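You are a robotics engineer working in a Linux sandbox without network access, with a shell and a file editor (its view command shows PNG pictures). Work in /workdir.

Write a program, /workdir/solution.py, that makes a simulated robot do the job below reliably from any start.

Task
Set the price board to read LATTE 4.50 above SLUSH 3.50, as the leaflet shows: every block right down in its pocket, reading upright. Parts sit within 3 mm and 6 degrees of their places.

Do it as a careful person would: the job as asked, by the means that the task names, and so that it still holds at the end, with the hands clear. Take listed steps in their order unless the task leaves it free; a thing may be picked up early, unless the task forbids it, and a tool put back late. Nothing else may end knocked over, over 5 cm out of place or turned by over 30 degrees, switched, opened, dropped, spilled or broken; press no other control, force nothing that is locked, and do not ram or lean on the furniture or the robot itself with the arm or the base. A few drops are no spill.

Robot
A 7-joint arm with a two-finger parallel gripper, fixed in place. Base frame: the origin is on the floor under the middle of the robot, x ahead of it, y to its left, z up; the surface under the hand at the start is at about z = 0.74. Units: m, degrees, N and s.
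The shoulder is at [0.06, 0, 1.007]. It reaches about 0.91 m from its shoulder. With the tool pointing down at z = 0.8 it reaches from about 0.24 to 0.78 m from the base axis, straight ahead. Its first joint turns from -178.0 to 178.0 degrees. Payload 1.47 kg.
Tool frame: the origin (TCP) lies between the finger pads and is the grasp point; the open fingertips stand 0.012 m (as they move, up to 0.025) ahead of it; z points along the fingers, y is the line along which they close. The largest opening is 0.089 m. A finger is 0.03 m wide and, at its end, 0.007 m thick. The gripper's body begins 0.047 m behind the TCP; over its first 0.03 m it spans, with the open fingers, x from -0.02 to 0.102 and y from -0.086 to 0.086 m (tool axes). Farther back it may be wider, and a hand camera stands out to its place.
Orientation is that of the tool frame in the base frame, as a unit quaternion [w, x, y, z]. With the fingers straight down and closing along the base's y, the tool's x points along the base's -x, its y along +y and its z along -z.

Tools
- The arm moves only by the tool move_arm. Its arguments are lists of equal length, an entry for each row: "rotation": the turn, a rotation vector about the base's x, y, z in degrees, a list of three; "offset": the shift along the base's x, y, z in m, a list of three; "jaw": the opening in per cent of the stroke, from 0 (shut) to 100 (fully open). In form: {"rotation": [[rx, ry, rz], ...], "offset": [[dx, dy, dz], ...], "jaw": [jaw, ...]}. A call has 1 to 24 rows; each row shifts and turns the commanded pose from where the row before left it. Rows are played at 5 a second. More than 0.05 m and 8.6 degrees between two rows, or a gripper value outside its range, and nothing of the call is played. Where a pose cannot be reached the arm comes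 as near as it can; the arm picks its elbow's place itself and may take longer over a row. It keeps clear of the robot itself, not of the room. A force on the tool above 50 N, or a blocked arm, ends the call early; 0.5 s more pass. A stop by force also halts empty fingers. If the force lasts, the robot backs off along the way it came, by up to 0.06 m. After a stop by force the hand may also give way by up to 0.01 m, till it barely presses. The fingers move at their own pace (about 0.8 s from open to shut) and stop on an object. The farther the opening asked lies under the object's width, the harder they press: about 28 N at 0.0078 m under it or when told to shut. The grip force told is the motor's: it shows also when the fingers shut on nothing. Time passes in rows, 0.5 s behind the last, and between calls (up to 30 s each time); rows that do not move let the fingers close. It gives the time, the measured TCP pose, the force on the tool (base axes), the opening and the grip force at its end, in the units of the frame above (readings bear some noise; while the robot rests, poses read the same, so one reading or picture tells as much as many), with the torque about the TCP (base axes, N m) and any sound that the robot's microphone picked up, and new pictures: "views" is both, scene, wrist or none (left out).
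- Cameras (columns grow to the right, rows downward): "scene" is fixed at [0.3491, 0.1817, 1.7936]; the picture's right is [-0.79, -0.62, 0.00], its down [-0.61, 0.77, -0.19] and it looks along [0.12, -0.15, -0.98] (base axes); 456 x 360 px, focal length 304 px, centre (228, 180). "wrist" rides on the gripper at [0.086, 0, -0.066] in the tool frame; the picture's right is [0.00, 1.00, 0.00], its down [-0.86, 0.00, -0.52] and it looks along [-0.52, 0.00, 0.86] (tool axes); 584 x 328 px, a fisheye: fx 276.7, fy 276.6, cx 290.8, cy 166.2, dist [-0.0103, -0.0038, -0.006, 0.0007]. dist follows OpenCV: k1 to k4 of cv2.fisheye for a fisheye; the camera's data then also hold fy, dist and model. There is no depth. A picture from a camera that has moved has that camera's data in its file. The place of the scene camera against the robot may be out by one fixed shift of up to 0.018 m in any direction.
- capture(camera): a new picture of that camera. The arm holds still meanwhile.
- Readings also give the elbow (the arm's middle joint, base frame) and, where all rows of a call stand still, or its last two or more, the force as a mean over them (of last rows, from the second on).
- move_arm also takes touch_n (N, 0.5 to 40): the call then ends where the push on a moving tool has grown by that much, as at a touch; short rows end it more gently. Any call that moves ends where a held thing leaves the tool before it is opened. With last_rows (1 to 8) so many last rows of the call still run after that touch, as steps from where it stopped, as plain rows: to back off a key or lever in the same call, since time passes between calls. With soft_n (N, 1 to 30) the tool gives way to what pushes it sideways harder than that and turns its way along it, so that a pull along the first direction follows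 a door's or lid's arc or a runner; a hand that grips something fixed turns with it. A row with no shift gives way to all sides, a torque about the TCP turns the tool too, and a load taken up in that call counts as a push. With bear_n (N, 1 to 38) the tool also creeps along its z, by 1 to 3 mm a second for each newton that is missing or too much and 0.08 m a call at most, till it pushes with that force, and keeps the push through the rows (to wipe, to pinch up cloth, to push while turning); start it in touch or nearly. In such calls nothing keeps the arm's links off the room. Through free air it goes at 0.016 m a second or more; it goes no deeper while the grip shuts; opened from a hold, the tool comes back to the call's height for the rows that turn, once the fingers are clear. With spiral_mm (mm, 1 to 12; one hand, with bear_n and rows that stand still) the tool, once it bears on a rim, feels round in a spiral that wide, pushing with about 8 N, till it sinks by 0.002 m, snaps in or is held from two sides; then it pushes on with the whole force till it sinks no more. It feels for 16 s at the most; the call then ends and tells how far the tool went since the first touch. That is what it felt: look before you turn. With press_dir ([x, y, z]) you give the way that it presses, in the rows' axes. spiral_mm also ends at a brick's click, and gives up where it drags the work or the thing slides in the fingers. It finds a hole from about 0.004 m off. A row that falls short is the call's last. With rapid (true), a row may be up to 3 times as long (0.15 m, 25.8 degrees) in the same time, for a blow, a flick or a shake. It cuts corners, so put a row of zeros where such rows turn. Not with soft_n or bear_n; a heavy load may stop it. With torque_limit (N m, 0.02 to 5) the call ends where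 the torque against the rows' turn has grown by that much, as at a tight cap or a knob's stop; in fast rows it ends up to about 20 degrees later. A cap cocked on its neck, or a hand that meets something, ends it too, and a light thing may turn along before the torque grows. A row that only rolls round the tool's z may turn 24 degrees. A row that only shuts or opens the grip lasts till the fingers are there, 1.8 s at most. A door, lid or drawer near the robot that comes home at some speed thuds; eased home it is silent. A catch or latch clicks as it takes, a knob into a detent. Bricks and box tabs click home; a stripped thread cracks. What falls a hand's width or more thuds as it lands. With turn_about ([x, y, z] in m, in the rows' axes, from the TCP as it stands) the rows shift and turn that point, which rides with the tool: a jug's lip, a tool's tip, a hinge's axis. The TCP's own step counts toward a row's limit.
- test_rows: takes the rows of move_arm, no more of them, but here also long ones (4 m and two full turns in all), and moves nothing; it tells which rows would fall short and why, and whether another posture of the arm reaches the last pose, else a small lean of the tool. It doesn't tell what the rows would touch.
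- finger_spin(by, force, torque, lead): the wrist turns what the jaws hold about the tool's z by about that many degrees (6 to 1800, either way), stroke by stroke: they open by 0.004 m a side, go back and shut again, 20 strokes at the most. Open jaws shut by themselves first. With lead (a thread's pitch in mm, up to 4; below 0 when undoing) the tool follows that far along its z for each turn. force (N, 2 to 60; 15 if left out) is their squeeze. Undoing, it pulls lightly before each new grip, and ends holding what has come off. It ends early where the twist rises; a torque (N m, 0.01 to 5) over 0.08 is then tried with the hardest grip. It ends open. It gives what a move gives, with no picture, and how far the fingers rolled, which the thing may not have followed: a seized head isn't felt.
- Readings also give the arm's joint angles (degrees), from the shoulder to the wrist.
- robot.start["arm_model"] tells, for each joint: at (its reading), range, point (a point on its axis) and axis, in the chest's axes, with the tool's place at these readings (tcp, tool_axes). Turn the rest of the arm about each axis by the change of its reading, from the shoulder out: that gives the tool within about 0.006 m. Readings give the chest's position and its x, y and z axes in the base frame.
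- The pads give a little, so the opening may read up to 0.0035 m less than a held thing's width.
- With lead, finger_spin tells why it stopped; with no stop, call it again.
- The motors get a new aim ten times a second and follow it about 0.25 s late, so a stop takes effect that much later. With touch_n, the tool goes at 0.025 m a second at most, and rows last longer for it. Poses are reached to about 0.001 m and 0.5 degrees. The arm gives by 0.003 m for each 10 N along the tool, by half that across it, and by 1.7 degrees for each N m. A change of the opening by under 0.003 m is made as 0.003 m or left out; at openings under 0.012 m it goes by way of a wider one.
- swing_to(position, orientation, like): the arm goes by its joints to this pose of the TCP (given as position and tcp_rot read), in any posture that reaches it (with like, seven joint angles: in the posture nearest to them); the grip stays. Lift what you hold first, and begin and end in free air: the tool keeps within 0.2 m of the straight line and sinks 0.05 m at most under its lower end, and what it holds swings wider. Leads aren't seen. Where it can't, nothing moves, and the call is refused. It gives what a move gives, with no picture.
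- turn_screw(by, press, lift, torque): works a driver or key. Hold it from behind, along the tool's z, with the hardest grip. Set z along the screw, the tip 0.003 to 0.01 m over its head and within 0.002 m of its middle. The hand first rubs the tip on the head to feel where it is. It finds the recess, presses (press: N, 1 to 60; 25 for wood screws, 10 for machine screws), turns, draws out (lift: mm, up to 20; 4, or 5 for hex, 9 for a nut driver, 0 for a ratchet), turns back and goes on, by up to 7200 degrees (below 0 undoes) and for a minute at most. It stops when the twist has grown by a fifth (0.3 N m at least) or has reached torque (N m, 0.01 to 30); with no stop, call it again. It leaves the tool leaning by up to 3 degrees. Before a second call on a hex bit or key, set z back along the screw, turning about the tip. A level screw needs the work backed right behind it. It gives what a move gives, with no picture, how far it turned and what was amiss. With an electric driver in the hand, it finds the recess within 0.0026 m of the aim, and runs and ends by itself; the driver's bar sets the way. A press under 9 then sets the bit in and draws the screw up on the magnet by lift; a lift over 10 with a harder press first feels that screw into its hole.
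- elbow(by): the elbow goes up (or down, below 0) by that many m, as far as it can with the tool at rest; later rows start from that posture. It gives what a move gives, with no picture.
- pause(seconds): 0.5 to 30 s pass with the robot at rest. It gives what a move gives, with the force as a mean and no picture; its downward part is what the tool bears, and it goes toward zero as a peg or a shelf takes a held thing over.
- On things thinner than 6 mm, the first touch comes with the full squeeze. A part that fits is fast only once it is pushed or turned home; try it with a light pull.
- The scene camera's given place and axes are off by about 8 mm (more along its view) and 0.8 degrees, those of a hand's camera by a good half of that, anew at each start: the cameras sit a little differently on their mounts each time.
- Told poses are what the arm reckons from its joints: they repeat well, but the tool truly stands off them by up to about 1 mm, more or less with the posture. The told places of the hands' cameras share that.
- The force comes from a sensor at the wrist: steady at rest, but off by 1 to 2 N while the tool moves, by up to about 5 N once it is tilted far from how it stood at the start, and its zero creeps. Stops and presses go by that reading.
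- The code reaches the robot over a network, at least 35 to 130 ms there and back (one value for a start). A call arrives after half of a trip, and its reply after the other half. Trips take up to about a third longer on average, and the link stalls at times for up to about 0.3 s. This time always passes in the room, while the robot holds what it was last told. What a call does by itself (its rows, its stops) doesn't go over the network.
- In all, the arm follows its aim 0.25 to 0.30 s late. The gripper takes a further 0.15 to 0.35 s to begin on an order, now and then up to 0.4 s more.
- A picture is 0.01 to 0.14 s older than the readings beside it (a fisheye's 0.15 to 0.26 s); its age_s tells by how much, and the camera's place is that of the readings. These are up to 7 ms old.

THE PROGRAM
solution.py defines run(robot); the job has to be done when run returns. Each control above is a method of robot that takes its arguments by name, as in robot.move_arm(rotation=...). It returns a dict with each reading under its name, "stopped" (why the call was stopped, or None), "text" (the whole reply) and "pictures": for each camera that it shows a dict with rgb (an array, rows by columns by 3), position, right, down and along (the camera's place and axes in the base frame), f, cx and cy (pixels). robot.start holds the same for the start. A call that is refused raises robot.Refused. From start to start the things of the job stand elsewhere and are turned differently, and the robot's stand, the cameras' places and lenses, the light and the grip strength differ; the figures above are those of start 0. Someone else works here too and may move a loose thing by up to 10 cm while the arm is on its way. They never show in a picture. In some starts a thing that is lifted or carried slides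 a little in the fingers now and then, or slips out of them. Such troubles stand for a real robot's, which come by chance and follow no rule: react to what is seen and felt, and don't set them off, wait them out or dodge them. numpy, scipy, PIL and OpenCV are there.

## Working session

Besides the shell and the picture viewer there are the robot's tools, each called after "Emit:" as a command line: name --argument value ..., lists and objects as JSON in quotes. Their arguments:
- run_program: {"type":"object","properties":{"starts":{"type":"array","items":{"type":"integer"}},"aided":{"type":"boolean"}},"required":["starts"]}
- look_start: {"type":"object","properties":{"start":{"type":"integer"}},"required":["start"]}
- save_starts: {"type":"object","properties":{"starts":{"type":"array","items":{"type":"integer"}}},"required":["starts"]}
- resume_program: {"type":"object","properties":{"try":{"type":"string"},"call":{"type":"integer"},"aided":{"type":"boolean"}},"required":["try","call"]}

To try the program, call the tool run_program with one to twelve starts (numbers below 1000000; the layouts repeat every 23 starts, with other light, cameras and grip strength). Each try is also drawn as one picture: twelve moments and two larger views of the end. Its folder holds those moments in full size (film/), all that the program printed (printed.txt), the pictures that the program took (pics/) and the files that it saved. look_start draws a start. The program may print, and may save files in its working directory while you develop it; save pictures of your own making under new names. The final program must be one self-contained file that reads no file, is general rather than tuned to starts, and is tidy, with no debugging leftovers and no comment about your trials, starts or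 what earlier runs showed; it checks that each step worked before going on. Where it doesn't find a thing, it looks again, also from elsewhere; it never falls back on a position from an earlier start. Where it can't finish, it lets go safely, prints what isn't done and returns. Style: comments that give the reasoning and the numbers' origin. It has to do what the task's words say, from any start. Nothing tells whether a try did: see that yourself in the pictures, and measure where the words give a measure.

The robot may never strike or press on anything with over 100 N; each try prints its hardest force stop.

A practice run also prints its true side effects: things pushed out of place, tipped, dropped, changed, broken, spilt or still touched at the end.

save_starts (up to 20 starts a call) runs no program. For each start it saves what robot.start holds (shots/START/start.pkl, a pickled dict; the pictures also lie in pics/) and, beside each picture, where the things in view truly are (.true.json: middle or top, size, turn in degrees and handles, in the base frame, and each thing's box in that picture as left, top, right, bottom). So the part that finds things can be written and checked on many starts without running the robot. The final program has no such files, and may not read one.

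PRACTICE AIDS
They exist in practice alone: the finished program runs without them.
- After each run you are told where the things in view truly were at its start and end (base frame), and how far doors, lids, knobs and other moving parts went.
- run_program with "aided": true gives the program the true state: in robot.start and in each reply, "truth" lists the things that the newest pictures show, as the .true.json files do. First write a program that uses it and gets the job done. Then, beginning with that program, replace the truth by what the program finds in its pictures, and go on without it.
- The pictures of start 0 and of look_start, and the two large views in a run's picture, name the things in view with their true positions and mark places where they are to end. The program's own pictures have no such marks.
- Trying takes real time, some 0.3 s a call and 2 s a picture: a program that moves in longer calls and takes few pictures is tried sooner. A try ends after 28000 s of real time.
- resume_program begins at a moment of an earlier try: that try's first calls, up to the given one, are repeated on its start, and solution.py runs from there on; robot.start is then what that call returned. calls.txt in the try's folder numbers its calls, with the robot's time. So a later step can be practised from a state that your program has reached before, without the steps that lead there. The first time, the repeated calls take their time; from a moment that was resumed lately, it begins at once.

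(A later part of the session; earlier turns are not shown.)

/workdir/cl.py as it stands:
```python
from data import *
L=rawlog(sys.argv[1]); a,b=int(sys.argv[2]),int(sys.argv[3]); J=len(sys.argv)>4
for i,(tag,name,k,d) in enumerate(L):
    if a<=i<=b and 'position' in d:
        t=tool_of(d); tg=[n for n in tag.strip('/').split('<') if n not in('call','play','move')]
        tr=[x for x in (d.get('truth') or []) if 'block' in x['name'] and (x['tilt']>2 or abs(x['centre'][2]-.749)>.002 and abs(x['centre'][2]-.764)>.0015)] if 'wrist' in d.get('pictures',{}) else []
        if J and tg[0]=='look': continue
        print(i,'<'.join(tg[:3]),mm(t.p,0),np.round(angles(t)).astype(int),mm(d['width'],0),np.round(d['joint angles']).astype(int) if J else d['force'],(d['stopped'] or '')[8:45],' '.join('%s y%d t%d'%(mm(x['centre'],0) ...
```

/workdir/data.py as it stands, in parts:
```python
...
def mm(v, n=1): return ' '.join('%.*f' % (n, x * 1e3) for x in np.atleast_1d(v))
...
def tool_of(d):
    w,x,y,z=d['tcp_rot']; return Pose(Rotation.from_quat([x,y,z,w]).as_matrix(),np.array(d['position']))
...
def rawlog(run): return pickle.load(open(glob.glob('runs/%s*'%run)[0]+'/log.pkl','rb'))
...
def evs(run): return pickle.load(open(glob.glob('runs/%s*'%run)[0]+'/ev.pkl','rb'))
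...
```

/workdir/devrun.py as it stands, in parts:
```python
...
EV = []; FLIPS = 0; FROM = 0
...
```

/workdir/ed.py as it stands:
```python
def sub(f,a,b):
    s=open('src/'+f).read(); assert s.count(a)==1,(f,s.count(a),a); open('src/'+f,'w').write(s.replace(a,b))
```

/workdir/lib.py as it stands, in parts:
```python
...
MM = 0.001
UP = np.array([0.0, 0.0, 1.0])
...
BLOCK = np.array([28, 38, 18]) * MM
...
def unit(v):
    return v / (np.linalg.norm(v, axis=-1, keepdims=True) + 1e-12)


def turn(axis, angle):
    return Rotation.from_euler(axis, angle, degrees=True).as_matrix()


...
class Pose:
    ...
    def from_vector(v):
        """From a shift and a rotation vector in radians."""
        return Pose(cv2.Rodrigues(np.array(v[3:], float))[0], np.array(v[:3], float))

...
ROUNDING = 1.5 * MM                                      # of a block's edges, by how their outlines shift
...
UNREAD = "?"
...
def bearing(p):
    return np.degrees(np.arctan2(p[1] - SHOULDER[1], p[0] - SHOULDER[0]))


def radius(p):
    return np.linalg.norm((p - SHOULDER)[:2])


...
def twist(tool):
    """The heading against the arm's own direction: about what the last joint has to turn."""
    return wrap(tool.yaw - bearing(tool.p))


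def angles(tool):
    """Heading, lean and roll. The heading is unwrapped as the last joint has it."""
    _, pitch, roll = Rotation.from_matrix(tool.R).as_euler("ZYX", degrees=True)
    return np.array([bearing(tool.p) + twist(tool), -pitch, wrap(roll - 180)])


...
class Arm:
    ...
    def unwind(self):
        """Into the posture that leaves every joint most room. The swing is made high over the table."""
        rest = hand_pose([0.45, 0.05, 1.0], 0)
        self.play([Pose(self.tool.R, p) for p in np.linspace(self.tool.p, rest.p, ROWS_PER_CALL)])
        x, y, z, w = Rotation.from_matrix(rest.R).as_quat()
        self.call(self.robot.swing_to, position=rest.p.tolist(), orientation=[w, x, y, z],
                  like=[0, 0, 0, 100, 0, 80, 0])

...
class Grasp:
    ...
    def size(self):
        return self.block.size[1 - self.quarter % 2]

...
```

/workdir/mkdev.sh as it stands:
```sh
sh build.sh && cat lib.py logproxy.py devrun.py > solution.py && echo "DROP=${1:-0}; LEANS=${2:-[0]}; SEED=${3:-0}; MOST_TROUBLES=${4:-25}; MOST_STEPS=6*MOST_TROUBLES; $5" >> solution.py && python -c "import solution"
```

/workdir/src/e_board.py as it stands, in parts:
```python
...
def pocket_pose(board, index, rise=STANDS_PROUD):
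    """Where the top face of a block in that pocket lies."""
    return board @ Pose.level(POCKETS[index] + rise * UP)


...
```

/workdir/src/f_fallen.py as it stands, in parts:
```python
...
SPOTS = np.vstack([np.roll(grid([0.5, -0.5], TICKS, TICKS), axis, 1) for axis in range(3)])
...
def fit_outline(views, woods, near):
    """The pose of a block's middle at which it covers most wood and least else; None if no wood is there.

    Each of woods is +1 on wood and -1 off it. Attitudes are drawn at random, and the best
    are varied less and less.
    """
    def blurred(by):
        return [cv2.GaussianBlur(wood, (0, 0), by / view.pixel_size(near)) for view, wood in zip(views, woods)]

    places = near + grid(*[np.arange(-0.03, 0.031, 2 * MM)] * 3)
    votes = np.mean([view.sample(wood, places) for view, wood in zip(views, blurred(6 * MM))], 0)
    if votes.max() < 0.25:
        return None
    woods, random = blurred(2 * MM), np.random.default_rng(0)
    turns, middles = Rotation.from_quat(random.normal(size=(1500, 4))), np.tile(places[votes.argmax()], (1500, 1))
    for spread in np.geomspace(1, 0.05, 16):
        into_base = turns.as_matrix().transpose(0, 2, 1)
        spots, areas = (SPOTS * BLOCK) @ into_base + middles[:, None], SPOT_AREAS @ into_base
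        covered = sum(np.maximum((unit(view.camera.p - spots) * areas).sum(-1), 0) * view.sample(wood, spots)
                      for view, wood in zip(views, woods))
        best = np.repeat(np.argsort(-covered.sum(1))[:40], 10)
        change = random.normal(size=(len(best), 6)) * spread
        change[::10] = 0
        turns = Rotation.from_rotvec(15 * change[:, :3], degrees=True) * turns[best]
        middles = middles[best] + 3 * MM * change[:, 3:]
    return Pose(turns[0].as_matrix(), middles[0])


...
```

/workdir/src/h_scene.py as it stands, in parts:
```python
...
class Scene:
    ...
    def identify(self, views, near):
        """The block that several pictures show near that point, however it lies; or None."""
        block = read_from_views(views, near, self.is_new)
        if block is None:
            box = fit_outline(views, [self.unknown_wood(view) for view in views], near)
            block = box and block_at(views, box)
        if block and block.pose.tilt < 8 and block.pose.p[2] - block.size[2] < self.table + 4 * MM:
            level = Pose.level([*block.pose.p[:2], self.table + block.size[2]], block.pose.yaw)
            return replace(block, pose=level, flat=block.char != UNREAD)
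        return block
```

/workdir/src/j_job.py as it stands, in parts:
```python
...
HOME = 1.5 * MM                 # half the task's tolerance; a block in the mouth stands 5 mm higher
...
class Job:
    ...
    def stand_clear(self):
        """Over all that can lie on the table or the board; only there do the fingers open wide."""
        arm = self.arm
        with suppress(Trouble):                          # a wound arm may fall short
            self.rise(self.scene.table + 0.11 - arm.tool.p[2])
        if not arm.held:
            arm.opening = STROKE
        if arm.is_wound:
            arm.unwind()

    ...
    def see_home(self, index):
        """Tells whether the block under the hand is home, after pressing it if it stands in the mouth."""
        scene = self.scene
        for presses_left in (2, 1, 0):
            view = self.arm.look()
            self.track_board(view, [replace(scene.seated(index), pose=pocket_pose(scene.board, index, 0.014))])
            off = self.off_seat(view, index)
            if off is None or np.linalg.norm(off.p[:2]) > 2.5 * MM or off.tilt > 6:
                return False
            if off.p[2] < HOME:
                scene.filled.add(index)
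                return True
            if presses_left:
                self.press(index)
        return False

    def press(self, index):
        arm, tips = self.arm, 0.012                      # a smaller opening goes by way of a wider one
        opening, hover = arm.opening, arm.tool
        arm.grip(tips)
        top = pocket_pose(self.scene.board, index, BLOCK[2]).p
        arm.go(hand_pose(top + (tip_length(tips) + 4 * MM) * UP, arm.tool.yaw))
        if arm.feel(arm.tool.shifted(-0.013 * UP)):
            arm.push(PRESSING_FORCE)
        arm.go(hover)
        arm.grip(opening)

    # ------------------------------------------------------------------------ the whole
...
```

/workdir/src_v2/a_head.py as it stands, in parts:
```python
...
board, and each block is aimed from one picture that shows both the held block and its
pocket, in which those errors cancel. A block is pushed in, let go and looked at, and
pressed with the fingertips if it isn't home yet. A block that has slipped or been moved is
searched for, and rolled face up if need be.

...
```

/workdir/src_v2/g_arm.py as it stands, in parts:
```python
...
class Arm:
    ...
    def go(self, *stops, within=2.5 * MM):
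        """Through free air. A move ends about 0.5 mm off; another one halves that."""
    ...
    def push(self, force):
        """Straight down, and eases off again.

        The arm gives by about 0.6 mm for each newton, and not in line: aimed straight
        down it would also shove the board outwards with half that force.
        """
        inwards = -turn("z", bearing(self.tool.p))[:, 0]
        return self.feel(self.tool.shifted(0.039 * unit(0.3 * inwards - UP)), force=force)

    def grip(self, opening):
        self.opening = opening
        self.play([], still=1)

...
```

```bash
cd /workdir && python - <<'EOF'
from ed import sub
sub('f_fallen.py','spots, areas = (SPOTS * BLOCK) @ into_base','spots, areas = (SPOTS * (BLOCK - ROUNDING)) @ into_base')
sub('h_scene.py','''        if block and block.pose.tilt < 8 and block.pose.p[2] - block.size[2] < self.table + 4 * MM:
            level = Pose.level([*block.pose.p[:2], self.table + block.size[2]], block.pose.yaw)
            return replace(block, pose=level, flat=block.char != UNREAD)
        return block
''','''        if block is None:
            return None
        # An outline leaves the tilt open by 10 degrees; one that leans on something has over 25.
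        middle = block.pose(-block.size[2] / 2 * UP)
        if block.pose.tilt > 18 or middle[2] - block.size[2] / 2 > self.table + 5 * MM:
            return block
        level = Pose.level([*middle[:2], self.table + block.size[2]], block.pose.yaw)
        return replace(block, pose=level, flat=block.char != UNREAD)
''')
sub('j_job.py','''        with suppress(Trouble):
            self.stand_clear()


def run''','''        with suppress(Trouble):
            self.stand_clear()
            arm.unwind()


def run''')
EOF
sh build.sh; cat > t28.py <<'EOF'
from data import *
import re
from collections import Counter
for run in sys.argv[1:]:
    E=evs(run); L=rawlog(run); out=[]
    for e in E:
        if e['kind']=='seat' and e['off'] is not None and 'see_home' in L[e['call']][0]:
            b=Pose.from_vector(e['board']); p=pocket_pose(b,e['index']).p
            T=[x for x in L[e['call']][3]['truth'] if 'block' in x['name'] and np.linalg.norm((x['centre']-p)[:2])<.01]
            out.append('%d:%.1f%s'%(e['index'],e['off'][2]*1e3,'(%d t%d)'%(round(T[0]['centre'][2]*1e3-764),T[0]['tilt']) if T else ''))
    print(run,' '.join(out))
    print('   ',Counter(m for t,n,k,d in L for m in re.findall(r'(?:sound|heard|microphone)[^\n]*',d['text'])).most_common(4))
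EOF
python t28.py 019_start1 019_start2 019_start4 019_start16 020_start7 021_start10; python - <<'EOF'
from data import *
L=rawlog('019_start16'); print(L[56][3]['text'][:900])
EOF
```

```text
019_start1 2:0.4(0 t1) 7:0.3 1:0.1(0 t1) 5:-0.1(0 t1) 6:-0.5(0 t1) 12:1.1(0 t1) 8:-0.2(0 t1) 3:-0.7(0 t1) 11:0.3(1 t2) 14:-0.2(0 t1) 10:0.9(0 t1) 4:-0.4(0 t1) 13:-0.2(0 t1) 0:0.1(1 t2) 9:0.3(0 t0) 15:-0.0(0 t1)
    []
019_start2 6:-0.1(0 t0) 4:0.2(0 t0) 1:0.2(0 t0) 8:1.3(1 t2) 5:-0.4(0 t0) 12:0.1(0 t0) 13:0.1(0 t0) 7:0.4 11:0.8(0 t1) 0:0.5(0 t1) 2:0.3(0 t1) 15:1.1(0 t1) 3:0.1(0 t1) 10:0.6(0 t0) 14:-0.7(0 t0) 9:0.2(0 t1)
    []
019_start4 1:-0.1(0 t1) 8:1.0(1 t2) 5:-0.2(0 t0) 7:-0.1 6:-0.9(0 t0) 14:-0.5(0 t0) 11:0.5(0 t1) 15:-0.9(0 t0) 2:-0.0(0 t1) 12:0.5(0 t0) 4:-0.5(0 t1) 0:0.4(0 t0) 13:-0.5(0 t0) 10:0.1(0 t0) 3:-0.4(0 t1) 9:0.2(0 t1)
    []
019_start16 2:1.0(0 t1) 8:0.9(1 t2) 6:0.7(0 t1) 1:0.2(0 t1) 5:-0.0(0 t1) 3:0.1(0 t1) 4:-0.3(0 t1) 11:0.5(0 t1) 7:0.1 10:0.7(0 t1) 14:0.4(0 t1) 0:5.0(5 t3) 0:-0.5(0 t0) 13:-0.1(0 t1) 12:1.1(0 t1) 9:4.3(4 t1) 9:0.1(0 t0) 15:-0.5(0 t0)
    []
020_start7 7:0.5(0 t0) 8:-1.0(0 t0) 5:-0.2(0 t1) 11:-0.7(0 t0) 0:0.0(0 t1) 4:-1.2(0 t1) 1:-0.7(0 t0) 12:-0.2(0 t0) 6:-0.3(0 t1) 13:-1.5(0 t0) 15:-1.1 10:-0.8(0 t0) 14:-1.3(0 t0) 9:-0.6(0 t1) 2:-1.8(0 t0) 3:-0.8(1 t1)
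    []
021_start10 8:-0.7(0 t0) 2:-0.4(0 t1) 12:0.0(0 t0) 6:4.3(5 t3) 6:-0.4(0 t0) 7:0.1(0 t1) 14:-0.4(0 t0) 0:0.2(0 t0) 9:0.4(0 t1) 15:-0.1 10:-0.5(0 t1) 13:-0.5(0 t1) 11:-0.7(0 t0) 3:-0.7(0 t1) 5:-0.4(0 t0) 4:-0.8(0 t0) 1:-0.3(0 t1)
    []
t: 110.8
position: [0.6496, 0.1836, 0.7878]
tcp_rot: [-0.011, 0.728, -0.686, -0.005]
force: [0.9, 1.8, -0.4]
torque: [0.0, -0.11, 0.0]
width: 0.038
gripper_force: 27.7
joint angles: [26.8, 40.5, -12.3, 90.8, 12.1, 49.1, 96.2]
elbow: [0.2701, 0.094, 1.1959]
joints allow a turn about the tool's z of: [100.0, -300.0]
chest position: [0.0, 0.0001, 1.0071]
chest axes: [[1.0, 0.0, 0.0], [0.0, 1.0, 0.0], [0.0, 0.0, 1.0]]
stopped in row 1: the force on the tool changed by as much as was asked; the commanded pose now lies on the row's line, as far along as the tool got
```

```bash
cd /workdir && cat > t29.py <<'EOF'
from data import *
for run in sys.argv[1:]:
    E=evs(run); L=rawlog(run); print(run)
    for k,e in enumerate(E):
        if e['kind']=='sight' and e['resting']:
            S=[x for x in E[k+1:k+4] if x['kind']=='seat']
            if not S or E[k+1]['kind']!='seat': continue
            s=S[0]; C=[i for i in range(e['call'],s['call']) if 'push' in L[i][0]][0]
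            t=[tool_of(L[i][3]) for i in range(C-2,C+3)]; R=turn('z',-bearing(t[1].p))
            b0,b1=Pose.from_vector(e['board']),Pose.from_vector(s['board']); i=s['index']
            print('%2d r%.2f tw%4.0f'%(i,radius(t[1].p),twist(t[1])),'board',mm((R@(pocket_pose(b1,i).p-pocket_pose(b0,i).p))[:2]),'| feel',mm(R@(t[1].p-t[0].p)),'push',mm(R@(t[2].p-t[1].p)),'F',(R@L[C][3]['force']).round(1),'rel',mm(R@(t[3].p-t[2].p)),'ang',(angles(t[2])-angles(t[1])).round(1))
EOF
python t29.py 019_start4 019_start16; python cl.py 019_start16 276 294 | cut -c1-150
```

```text
019_start4
 1 r0.52 tw-111 board -0.5 0.4 | feel 0.8 0.6 -5.1 push -1.5 -0.2 -5.5 F [-0.1  0.7 -0.5] rel -0.5 -0.6 1.0 ang [ 0.1 -0.3  0.9]
 8 r0.48 tw-118 board -1.5 0.4 | feel 0.4 -0.6 -5.5 push -2.1 0.8 -5.2 F [-1.6  1.8 -1.2] rel 0.7 -0.8 1.2 ang [ 0.2 -0.1  0.1]
 5 r0.49 tw -88 board -1.4 -0.4 | feel -0.4 0.4 -4.3 push -1.2 -0.3 -5.8 F [-0.5 -1.4  0.4] rel -0.1 0.3 1.1 ang [-0.2 -0.   0. ]
 7 r0.50 tw -78 board -0.8 -0.4 | feel 0.1 -0.2 -3.9 push -1.2 -0.2 -5.7 F [-1.1 -1.1 -1. ] rel -0.4 0.9 1.0 ang [-0.1 -0.1  0.6]
 6 r0.49 tw  97 board -0.7 0.1 | feel 0.3 0.3 -4.5 push -0.9 -0.0 -5.7 F [-0.6 -0.6  0.3] rel -1.2 -0.7 0.3 ang [ 0.   0.3 -0.3]
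14 r0.42 tw  99 board -0.7 -0.2 | feel 0.2 -0.0 -5.4 push -1.2 -0.0 -5.1 F [-1.4  0.2 -0.8] rel -0.1 0.2 1.3 ang [0.  0.1 0.1]
11 r0.43 tw-103 board -1.5 -0.1 | feel 0.5 0.6 -5.7 push -1.9 0.5 -5.5 F [-3.1 -0.   0.2] rel 0.3 0.1 1.1 ang [-0.3  0.1 -0.2]
15 r0.43 tw -75 board -1.8 0.0 | feel -0.1 -0.8 -5.5 push -1.9 0.0 -6.1 F [-0.7  0.5 -2.1] rel -0.2 -0.2 1.1 ang [-0.2  0.2  0.2]
 2 r0.50 tw-106 board -0.9 -0.0 | feel 0.7 -0.3 -5.8 push -1.1 0.6 -5.6 F [ 0.5  1.6 -1.8] rel -0.5 -0.8 1.3 ang [ 0.1 -0.6  0.4]
12 r0.42 tw -98 board -0.3 0.0 | feel 0.2 0.2 -4.8 push -0.7 -0.1 -5.8 F [ 1.2  1.8 -2.7] rel -1.2 -0.4 0.6 ang [ 0.  -0.   0.2]
 4 r0.49 tw -97 board -0.6 -0.1 | feel -0.5 -0.9 -4.5 push -0.6 0.6 -6.7 F [ 0.4  1.2 -2. ] rel -1.0 -0.3 1.4 ang [-0.4 -0.3  0.1]
 0 r0.53 tw-115 board -1.2 0.2 | feel 1.2 -1.0 -5.7 push -2.0 1.7 -7.5 F [ 0.1  1.6 -1.3] rel -0.2 -1.5 1.2 ang [ 0.1 -0.3  0.2]
13 r0.41 tw -88 board -0.2 -0.2 | feel -0.2 -0.7 -7.4 push -0.4 0.3 -4.1 F [0.4 0.1 0. ] rel -0.9 -1.1 0.1 ang [ 0.  -0.   0.3]
10 r0.44 tw-109 board -0.9 0.2 | feel -0.3 -0.3 -5.7 push -1.4 0.3 -5.6 F [ 0.7  0.3 -2.4] rel -0.9 0.2 1.6 ang [ 0.2 -0.   0.2]
 3 r0.49 tw-101 board -0.8 0.6 | feel -0.3 -0.3 -4.8 push -1.0 0.9 -7.8 F [ 1.2  1.4 -4.1] rel 0.1 -0.1 0.1 ang [ 0.  -0.2  0.2]
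 9 r0.45 tw-113 board -1.0 0.1 | feel -0.0 -0.4 -4.0 push -0.5 0.1 -5.9 F [ 1.1  1.3 -2.5] rel -0.9 -0.5 1.1 ang [0.1 0.1 0.4]
019_start16
 2 r0.62 tw-104 board -0.3 -0.3 | feel 0.7 -0.3 -4.5 push -0.7 0.5 -6.0 F [ 1.4  1.5 -0.4] rel -1.4 -0.5 0.8 ang [ 0.1 -0.1  0.5]
 8 r0.58 tw-114 board -0.8 0.0 | feel 0.5 0.1 -5.3 push -1.3 -0.0 -5.2 F [ 1.4  1.4 -1.8] rel -0.4 -0.3 1.0 ang [0.5 0.1 0.3]
 6 r0.60 tw -85 board -0.8 -0.4 | feel -0.0 0.7 -5.1 push -0.8 0.2 -6.0 F [0.8 1.7 0.4] rel -1.2 -0.7 0.4 ang [0.1 0.1 0.4]
 1 r0.63 tw-108 board -0.6 -0.1 | feel -0.4 0.9 -4.4 push -0.6 -0.5 -6.4 F [ 0.5  0.1 -1.6] rel -0.3 0.9 1.3 ang [ 0.  -0.5  0. ]
 5 r0.60 tw -90 board -0.2 -0.5 | feel -0.0 -0.4 -5.6 push -0.2 0.1 -5.5 F [ 1.3  1.  -0.5] rel -1.3 0.2 0.7 ang [-0.   0.   0.6]
 3 r0.61 tw  79 board -0.7 0.0 | feel -0.2 -0.3 -5.3 push -0.8 0.4 -5.2 F [ 1.2 -1.1  0.5] rel -1.1 -0.0 -0.2 ang [-0.   0.3 -0.3]
 4 r0.60 tw -96 board -0.1 0.1 | feel 0.7 0.5 -5.2 push -0.8 0.1 -5.8 F [ 0.9  0.6 -2.1] rel -1.3 -0.2 0.9 ang [ 0.1 -0.3  0.3]
11 r0.54 tw-101 board -0.1 0.0 | feel 0.2 1.1 -6.6 push -0.7 -0.2 -4.0 F [ 2.2  1.1 -0.3] rel -1.3 0.0 0.0 ang [-0.1 -0.1  0.7]
 7 r0.61 tw -80 board -0.8 -0.1 | feel 0.5 0.7 -5.0 push -1.3 -0.1 -6.3 F [ 1.6 -0.9 -2.3] rel -0.7 0.3 1.3 ang [-0.   0.   0.8]
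10 r0.55 tw-106 board -0.2 -0.3 | feel -0.2 0.7 -4.2 push -1.0 -0.5 -6.0 F [ 1.3 -0.8 -0.9] rel -0.4 0.7 -0.1 ang [0.  0.  0.6]
14 r0.53 tw -84 board -0.5 0.0 | feel 0.9 0.0 -5.2 push -1.0 0.3 -5.1 F [-0.2  0.2 -0.5] rel -1.1 -0.3 1.3 ang [0.  0.1 0.7]
 0 r0.64 tw-111 board -0.2 0.0 | feel 0.5 -0.1 -4.4 push -1.2 0.1 -1.9 F [-0.6  0.2 -1.8] rel 0.8 -0.1 0.8 ang [-0.1 -0.4  0.6]
13 r0.53 tw -90 board -0.6 0.0 | feel 0.4 -0.0 -5.1 push -0.7 0.3 -5.9 F [-0.8  0.6  0. ] rel -1.1 -0.7 0.9 ang [ 0.2 -0.1  0.5]
12 r0.53 tw -97 board 0.1 -0.3 | feel 0.1 0.5 -4.0 push -0.8 -0.4 -6.5 F [-0.1  0.4 -1.1] rel -0.5 0.5 1.2 ang [ 0.2 -0.2  0.6]
 9 r0.56 tw-110 board -0.2 0.1 | feel 0.6 0.4 -3.4 push -1.4 -0.3 -2.0 F [-2.3 -0.2 -2. ] rel 1.4 0.7 2.2 ang [ 0.1 -0.   0. ]
15 r0.54 tw -80 board -0.8 0.1 | feel 0.4 0.1 -4.7 push -1.3 0.0 -5.8 F [-1.2  0.1 -0.1] rel -0.7 0.1 0.6 ang [-0.2 -0.2  0.6]
276 look<sight<sight 665 266 820 [-87   0   0] 38 [-0.1, 0.0, -0.1]  665 266 796 y-87 t0
277 feel<set_block<set_block 666 266 795 [-86   0   0] 38 [-0.1, 0.0, 0.6] in row 7: the force on the tool chang 
278 look<sight<sight 666 266 795 [-86   0   0] 38 [-0.1, 0.0, 0.2]  666 267 771 y-86 t0
279 go<set_block<set_block 640 264 798 [-87  -1   0] 38 [0.1, 0.1, -0.2]  
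280 go<set_block<set_block 642 265 798 [-86   0   0] 38 [0.0, -0.1, -0.2]  
281 go<set_block<set_block 642 264 798 [-86  -1   0] 38 [0.0, 0.0, -0.1]  
282 feel<set_block<set_block 642 264 794 [-87   0   0] 38 [-0.6, -0.1, 0.2] in row 6: the force on the tool chang 
283 feel<push<set_block 641 264 792 [-87  -1   1] 38 [-0.6, -0.1, -1.8] in row 1: the force on the tool chang 
284 grip<release<set_block 642 264 793 [-87  -1   0] 50 [0.0, -0.1, -0.1]  
285 go<rise<set_block 642 264 838 [-87  -1   0] 50 [0.1, 0.0, -0.1]  
286 look<see_home<see_home 642 264 838 [-87  -1   0] 50 [0.0, 0.0, -0.1]  641 265 769 y-87 t3
287 grip<press<press 642 264 838 [-87  -1   0] 12 [0.0, 0.0, -0.1]  
288 go<press<press 641 264 809 [-87   0   0] 12 [-0.1, 0.0, 0.0]  
289 feel<press<press 641 265 803 [-87   0   0] 12 [-0.5, 0.0, 0.7] in row 1: the force on the tool chang 
290 feel<push<press 641 264 798 [-87   0   1] 12 [1.1, 0.5, 2.1] in row 1: the force on the tool chang 
291 go<press<press 640 264 837 [-87  -1  -1] 12 [0.1, 0.0, -0.1]  
292 grip<press<press 640 264 837 [-87  -1  -1] 50 [0.2, 0.1, -0.1]  
293 look<see_home<see_home 640 264 837 [-87  -1  -1] 50 [0.0, -0.1, -0.1]  
294 go<look_from<look_at 759 247 817 [-12  10   0] 53 [-0.3, 0.0, -0.3]  
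```

```bash
cd /workdir && python - <<'EOF'
from ed import sub
sub('g_arm.py','unit(0.3 * inwards - UP)','unit(0.2 * inwards - UP)')
sub('j_job.py','''        """Tells whether the block under the hand is home, after pressing it if it stands in the mouth."""
        scene = self.scene
        for presses_left in (2, 1, 0):
''','''        """Presses the block under the hand, if it stands in that pocket, and tells whether it is home.

        Even one that looks home is pressed: the pads leave it up to 2 degrees aslant.
        """
        scene = self.scene
        for presses in range(3):
''')
sub('j_job.py','''            if off.p[2] < HOME:
                scene.filled.add(index)
                return True
            if presses_left:
''','''            if presses > 0 and off.p[2] < HOME:
                scene.filled.add(index)
                return True
            if presses < 2:
''')
sub('j_job.py','''        arm.grip(tips)
        top =''','''        arm.opening = tips
        top =''')
sub('j_job.py','''        arm.go(hover)
        arm.grip(opening)
''','''        arm.opening = opening
        arm.go(hover)
''')
sub('a_head.py','''A block is pushed in, let go and looked at, and
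pressed with the fingertips if it isn't home yet. A block that has slipped or been moved is
searched for, and rolled face up if need be.''','''A block is pushed in, let go, pressed right down with
the fingertips and looked at. A block that has slipped or been moved is searched for, and
rolled face up if need be.''')
s=open('devrun.py').read()
s=s.replace('''    def press(self, index):
        super().press(index); print('P', end='')
''','''    def press(self, index):
        if EV[-2]['kind'] == 'seat': print('PP', end='')
        super().press(index)
''')
open('devrun.py','w').write(s)
EOF
sh mkdev.sh
```

```text
(no output)
```

Emit:
run_program --starts '[3,6,10,20]' --aided true

```text
start 3: the program ran to its end; ended at 707 s after 422 calls; force stops 0; side effects: none; picture: runs/022_start3/film.png
truly, at the start (base frame, m): price board middle [0.585, 0.105, 0.751], turned -95.0 degrees; letter block middle [0.751, 0.297, 0.749], turned -126.0 degrees; letter block middle [0.464, -0.171, 0.749], turned -75.0 degrees; letter block middle [0.772, -0.151, 0.749], turned 160.0 degrees; letter block middle [0.621, -0.217, 0.749], turned -95.0 degrees; letter block middle [0.638, 0.356, 0.749], turned -95.0 degrees; number block middle [0.611, -0.136, 0.749], turned -79.0 degrees; number block middle [0.744, 0.112, 0.749], turned -176.0 degrees; number block middle [0.815, 0.313, 0.749], turned 146.0 degrees; letter block middle [0.537, -0.183, 0.749], turned -176.0 degrees; letter block middle [0.608, 0.427, 0.749], turned -80.0 degrees; letter block middle [0.722, -0.064, 0.749], turned -6.0 degrees; letter block middle [0.455, 0.376, 0.749], turned 87.0 degrees; letter block middle [0.685, -0.214, 0.749], turned -170.0 degrees; number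 block middle [0.732, 0.203, 0.749], turned 42.0 degrees; number block middle [0.437, 0.263, 0.749], turned -91.0 degrees
truly, at the end (base frame, m): price board middle [0.58, 0.104, 0.751], turned -95.0 degrees; letter block middle [0.564, 0.229, 0.764], turned -95.0 degrees; letter block middle [0.632, 0.224, 0.764], turned -95.0 degrees; letter block middle [0.625, 0.142, 0.764], turned -95.0 degrees; letter block middle [0.629, 0.183, 0.764], turned -95.0 degrees; letter block middle [0.622, 0.101, 0.764], turned -95.0 degrees; number block middle [0.616, 0.03, 0.764], turned -95.0 degrees; number block middle [0.611, -0.023, 0.764], turned -95.0 degrees; number block middle [0.54, -0.058, 0.764], turned -95.0 degrees; letter block middle [0.568, 0.27, 0.764], turned -95.0 degrees; letter block middle [0.636, 0.265, 0.764], turned -95.0 degrees; letter block middle [0.561, 0.188, 0.764], turned -95.0 degrees; letter block middle [0.557, 0.148, 0.764], turned -96.0 degrees; letter block middle [0.554, 0.107, 0.764], turned -95.0 degrees; number block middle [0.548, 0.036, 0.764], turned -94.0 degrees; number block middle [0.543, -0.017, 0.764], turned -95.0 degrees
misfit 1.6 ready 28 16  828 48 |30 U . |50 5 . |72 S . Looking again: the block 3 doesn't lie as it did.
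study97(3 h18 t0 z749 true t0 err -0 0 0) |107 3 . |129 H . |149 S . |171 0 . |193 A . |216 E . |238 5 . |260 L . |282 4 . |302 T . |323 L q2 l10 s0 k0 o9 |333 L . |355 T q2 l20 s0 k0 o9 |365 T . |387 0 q2 l40 s0 k12 o9 |397 0 . Done: the board reads LATTE 4.50 above SLUSH 3.50.

start 6: the program ran to its end; ended at 804 s after 469 calls; force stops 0; side effects: none; picture: runs/022_start6/film.png
truly, at the start (base frame, m): price board middle [0.556, 0.203, 0.751], turned 89.0 degrees; letter block middle [0.697, 0.425, 0.749], turned -103.0 degrees; letter block middle [0.418, 0.027, 0.749], turned -73.0 degrees; letter block middle [0.729, -0.067, 0.749], turned -172.0 degrees; letter block middle [0.714, -0.149, 0.749], turned -86.0 degrees; letter block middle [0.637, 0.449, 0.749], turned -70.0 degrees; number block middle [0.575, -0.101, 0.749], turned -71.0 degrees; number block middle [0.677, 0.251, 0.749], turned -160.0 degrees; number block middle [0.747, 0.518, 0.749], turned 168.0 degrees; letter block middle [0.585, -0.041, 0.749], turned -153.0 degrees; letter block middle [0.621, 0.557, 0.749], turned -107.0 degrees; letter block middle [0.682, 0.042, 0.749], turned 26.0 degrees; letter block middle [0.428, 0.448, 0.749], turned -45.0 degrees; letter block middle [0.644, -0.091, 0.749], turned 171.0 degrees; number block middle [0.688, 0.351, 0.749], turned -71.0 degrees; number block middle [0.547, 0.477, 0.749], turned -66.0 degrees
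truly, at the end (base frame, m): price board middle [0.554, 0.203, 0.751], turned 89.0 degrees; letter block middle [0.578, 0.079, 0.764], turned 89.0 degrees; letter block middle [0.51, 0.08, 0.764], turned 89.0 degrees; letter block middle [0.511, 0.121, 0.764], turned 89.0 degrees; letter block middle [0.511, 0.162, 0.764], turned 88.0 degrees; letter block middle [0.512, 0.203, 0.764], turned 89.0 degrees; number block middle [0.514, 0.274, 0.764], turned 89.0 degrees; number block middle [0.583, 0.326, 0.764], turned 89.0 degrees; number block middle [0.583, 0.367, 0.764], turned 88.0 degrees; letter block middle [0.577, 0.038, 0.764], turned 89.0 degrees; letter block middle [0.509, 0.039, 0.764], turned 89.0 degrees; letter block middle [0.579, 0.12, 0.764], turned 89.0 degrees; letter block middle [0.58, 0.161, 0.764], turned 88.0 degrees; letter block middle [0.58, 0.202, 0.764], turned 88.0 degrees; number block middle [0.582, 0.273, 0.764], turned 89.0 degrees; number block middle [0.515, 0.327, 0.764], turned 89.0 degrees
misfit 1.7 ready 28 16  744 212 |30 H . |51 T . |71 S . |93 4 . |115 5 .. |143 T . |166 A . |186 S . |209 0 . |230 U q3 l0 s0 k0 o9 |240 U . |262 5 q3 l0 s0 k0 o9 |272 5 . |293 3 q1 l10 s0 k0 o9 |306 3 . |329 E q1 l10 s0 k0 o9 |342 E . |364 L q2 l20 s0 k0 o9 |374 L . |398 L q2 l20 s0 k0 o9 |408 L . |431 0 q2 l50 s0 k24 o9 |442 0 . Done: the board reads LATTE 4.50 above SLUSH 3.50.

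start 10: the program ran to its end; ended at 600 s after 380 calls; force stops 0; side effects: none; picture: runs/022_start10/film.png
truly, at the start (base frame, m): price board middle [0.515, 0.048, 0.751], turned -98.0 degrees; letter block middle [0.662, 0.254, 0.749], turned -113.0 degrees; letter block middle [0.429, -0.232, 0.749], turned -77.0 degrees; letter block middle [0.656, -0.307, 0.749], turned 146.0 degrees; letter block middle [0.581, -0.318, 0.749], turned -96.0 degrees; letter block middle [0.59, 0.301, 0.749], turned -75.0 degrees; number block middle [0.576, -0.251, 0.749], turned -95.0 degrees; number block middle [0.676, 0.1, 0.749], turned -145.0 degrees; number block middle [0.662, 0.333, 0.749], turned -174.0 degrees; letter block middle [0.503, -0.212, 0.749], turned 154.0 degrees; letter block middle [0.619, 0.396, 0.749], turned -101.0 degrees; letter block middle [0.687, -0.14, 0.749], turned -136.0 degrees; letter block middle [0.523, 0.375, 0.749], turned -76.0 degrees; letter block middle [0.705, -0.235, 0.749], turned 171.0 degrees; number block middle [0.697, 0.177, 0.749], turned -105.0 degrees; number block middle [0.507, 0.31, 0.749], turned -132.0 degrees
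truly, at the end (base frame, m): price board middle [0.513, 0.049, 0.751], turned -98.0 degrees; letter block middle [0.578, 0.205, 0.764], turned -99.0 degrees; letter block middle [0.572, 0.165, 0.764], turned -98.0 degrees; letter block middle [0.566, 0.124, 0.764], turned -99.0 degrees; letter block middle [0.56, 0.084, 0.764], turned -98.0 degrees; letter block middle [0.555, 0.043, 0.764], turned -98.0 degrees; number block middle [0.544, -0.027, 0.764], turned -98.0 degrees; number block middle [0.469, -0.07, 0.764], turned -98.0 degrees; number block middle [0.531, -0.12, 0.764], turned -98.0 degrees; letter block middle [0.511, 0.215, 0.764], turned -98.0 degrees; letter block middle [0.505, 0.175, 0.764], turned -98.0 degrees; letter block middle [0.499, 0.134, 0.764], turned -98.0 degrees; letter block middle [0.493, 0.093, 0.764], turned -99.0 degrees; letter block middle [0.487, 0.053, 0.764], turned -99.0 degrees; number block middle [0.477, -0.017, 0.764], turned -98.0 degrees; number block middle [0.537, -0.08, 0.764], turned -99.0 degrees
misfit 1.1 ready 28 16  764 -56 |32 S . |54 T . |74 5 . |95 0 . |117 L . |139 L . |161 A . |183 0 . |205 U . |225 S . |248 T . |270 4 . |292 E . |313 H . |335 3 . |355 5 . Done: the board reads LATTE 4.50 above SLUSH 3.50.

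start 20: the program ran to its end; ended at 742 s after 431 calls; force stops 0; side effects: none; picture: runs/022_start20/film.png
truly, at the start (base frame, m): price board middle [0.518, 0.203, 0.751], turned -93.0 degrees; letter block middle [0.754, 0.429, 0.749], turned -115.0 degrees; letter block middle [0.468, -0.074, 0.749], turned -72.0 degrees; letter block middle [0.724, -0.086, 0.749], turned 180.0 degrees; letter block middle [0.46, -0.128, 0.749], turned -76.0 degrees; letter block middle [0.58, 0.436, 0.749], turned -73.0 degrees; number block middle [0.58, -0.089, 0.749], turned -63.0 degrees; number block middle [0.716, 0.273, 0.749], turned 153.0 degrees; number block middle [0.687, 0.545, 0.749], turned 174.0 degrees; letter block middle [0.592, -0.168, 0.749], turned 177.0 degrees; letter block middle [0.59, 0.536, 0.749], turned -108.0 degrees; letter block middle [0.687, 0.061, 0.749], turned -26.0 degrees; letter block middle [0.386, 0.484, 0.749], turned 176.0 degrees; letter block middle [0.656, -0.066, 0.749], turned -147.0 degrees; number block middle [0.672, 0.366, 0.749], turned -154.0 degrees; number block middle [0.476, 0.448, 0.749], turned -90.0 degrees
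truly, at the end (base frame, m): price board middle [0.514, 0.202, 0.751], turned -93.0 degrees; letter block middle [0.495, 0.327, 0.764], turned -93.0 degrees; letter block middle [0.563, 0.324, 0.764], turned -93.0 degrees; letter block middle [0.558, 0.242, 0.764], turned -93.0 degrees; letter block middle [0.561, 0.283, 0.764], turned -93.0 degrees; letter block middle [0.556, 0.201, 0.764], turned -93.0 degrees; number block middle [0.553, 0.13, 0.764], turned -93.0 degrees; number block middle [0.482, 0.08, 0.764], turned -93.0 degrees; number block middle [0.48, 0.039, 0.764], turned -93.0 degrees; letter block middle [0.497, 0.368, 0.764], turned -93.0 degrees; letter block middle [0.565, 0.364, 0.764], turned -93.0 degrees; letter block middle [0.493, 0.286, 0.764], turned -93.0 degrees; letter block middle [0.491, 0.245, 0.764], turned -93.0 degrees; letter block middle [0.488, 0.204, 0.764], turned -93.0 degrees; number block middle [0.485, 0.133, 0.764], turned -93.0 degrees; number block middle [0.55, 0.077, 0.764], turned -92.0 degrees
misfit 1.5 ready 30 16  768 152 |32 3 . |53 S . |74 U Looking again: the fingers met something.
|82 H . |102 5 . |124 4 . |145 T . |165 S . |187 0 . |207 A . |230 E . |250 5 . |275 U . |297 L q2 l10 s0 k0 o9 |307 L . |329 T q3 l10 s0 k0 o9 |339 T . |360 0 q3 l50 s0 k0 o9 |373 0 . |395 L q1 l40 s0 k12 o9 |405 L . Done: the board reads LATTE 4.50 above SLUSH 3.50.
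```

```bash
cd /workdir && ls && ls src && sh build.sh /tmp/final.py && wc /tmp/final.py && cat build.sh
```

```text
F.pkl
build.sh
cal0.pkl
cal1.py
cl.py
contours.pkl
data.py
dev.py
devrun.py
ed.py
exp1.py
exp2.py
exp3.py
exp4.py
faces.pkl
feas.py
glyphs.pkl
lib.py
logproxy.py
mkdev.sh
mounts.pkl
pics
runs
shots
solution.py
src
src_v1
src_v2
start0
t1.py
t10.py
t11.py
t12.py
t13.py
t14.py
t15.py
t16.py
t17.py
t18.py
t19.py
t2.py
t20.py
t21.py
t22.py
t23.py
t24.py
t25.py
t26.py
t27.py
t28.py
t29.py
t3.py
t4.py
t5.py
t6.py
t7.py
t8.py
t9.py
trk.py
v
a_head.py
a_iglyphs.py
b_geom.py
c_hand.py
d_view.py
e_board.py
f_blocks.py
f_fallen.py
g_arm.py
h_scene.py
i_plan.py
j_job.py
 1676  9873 80833 /tmp/final.py
cat src/[a-z]_*.py > ${1:-lib.py}
```

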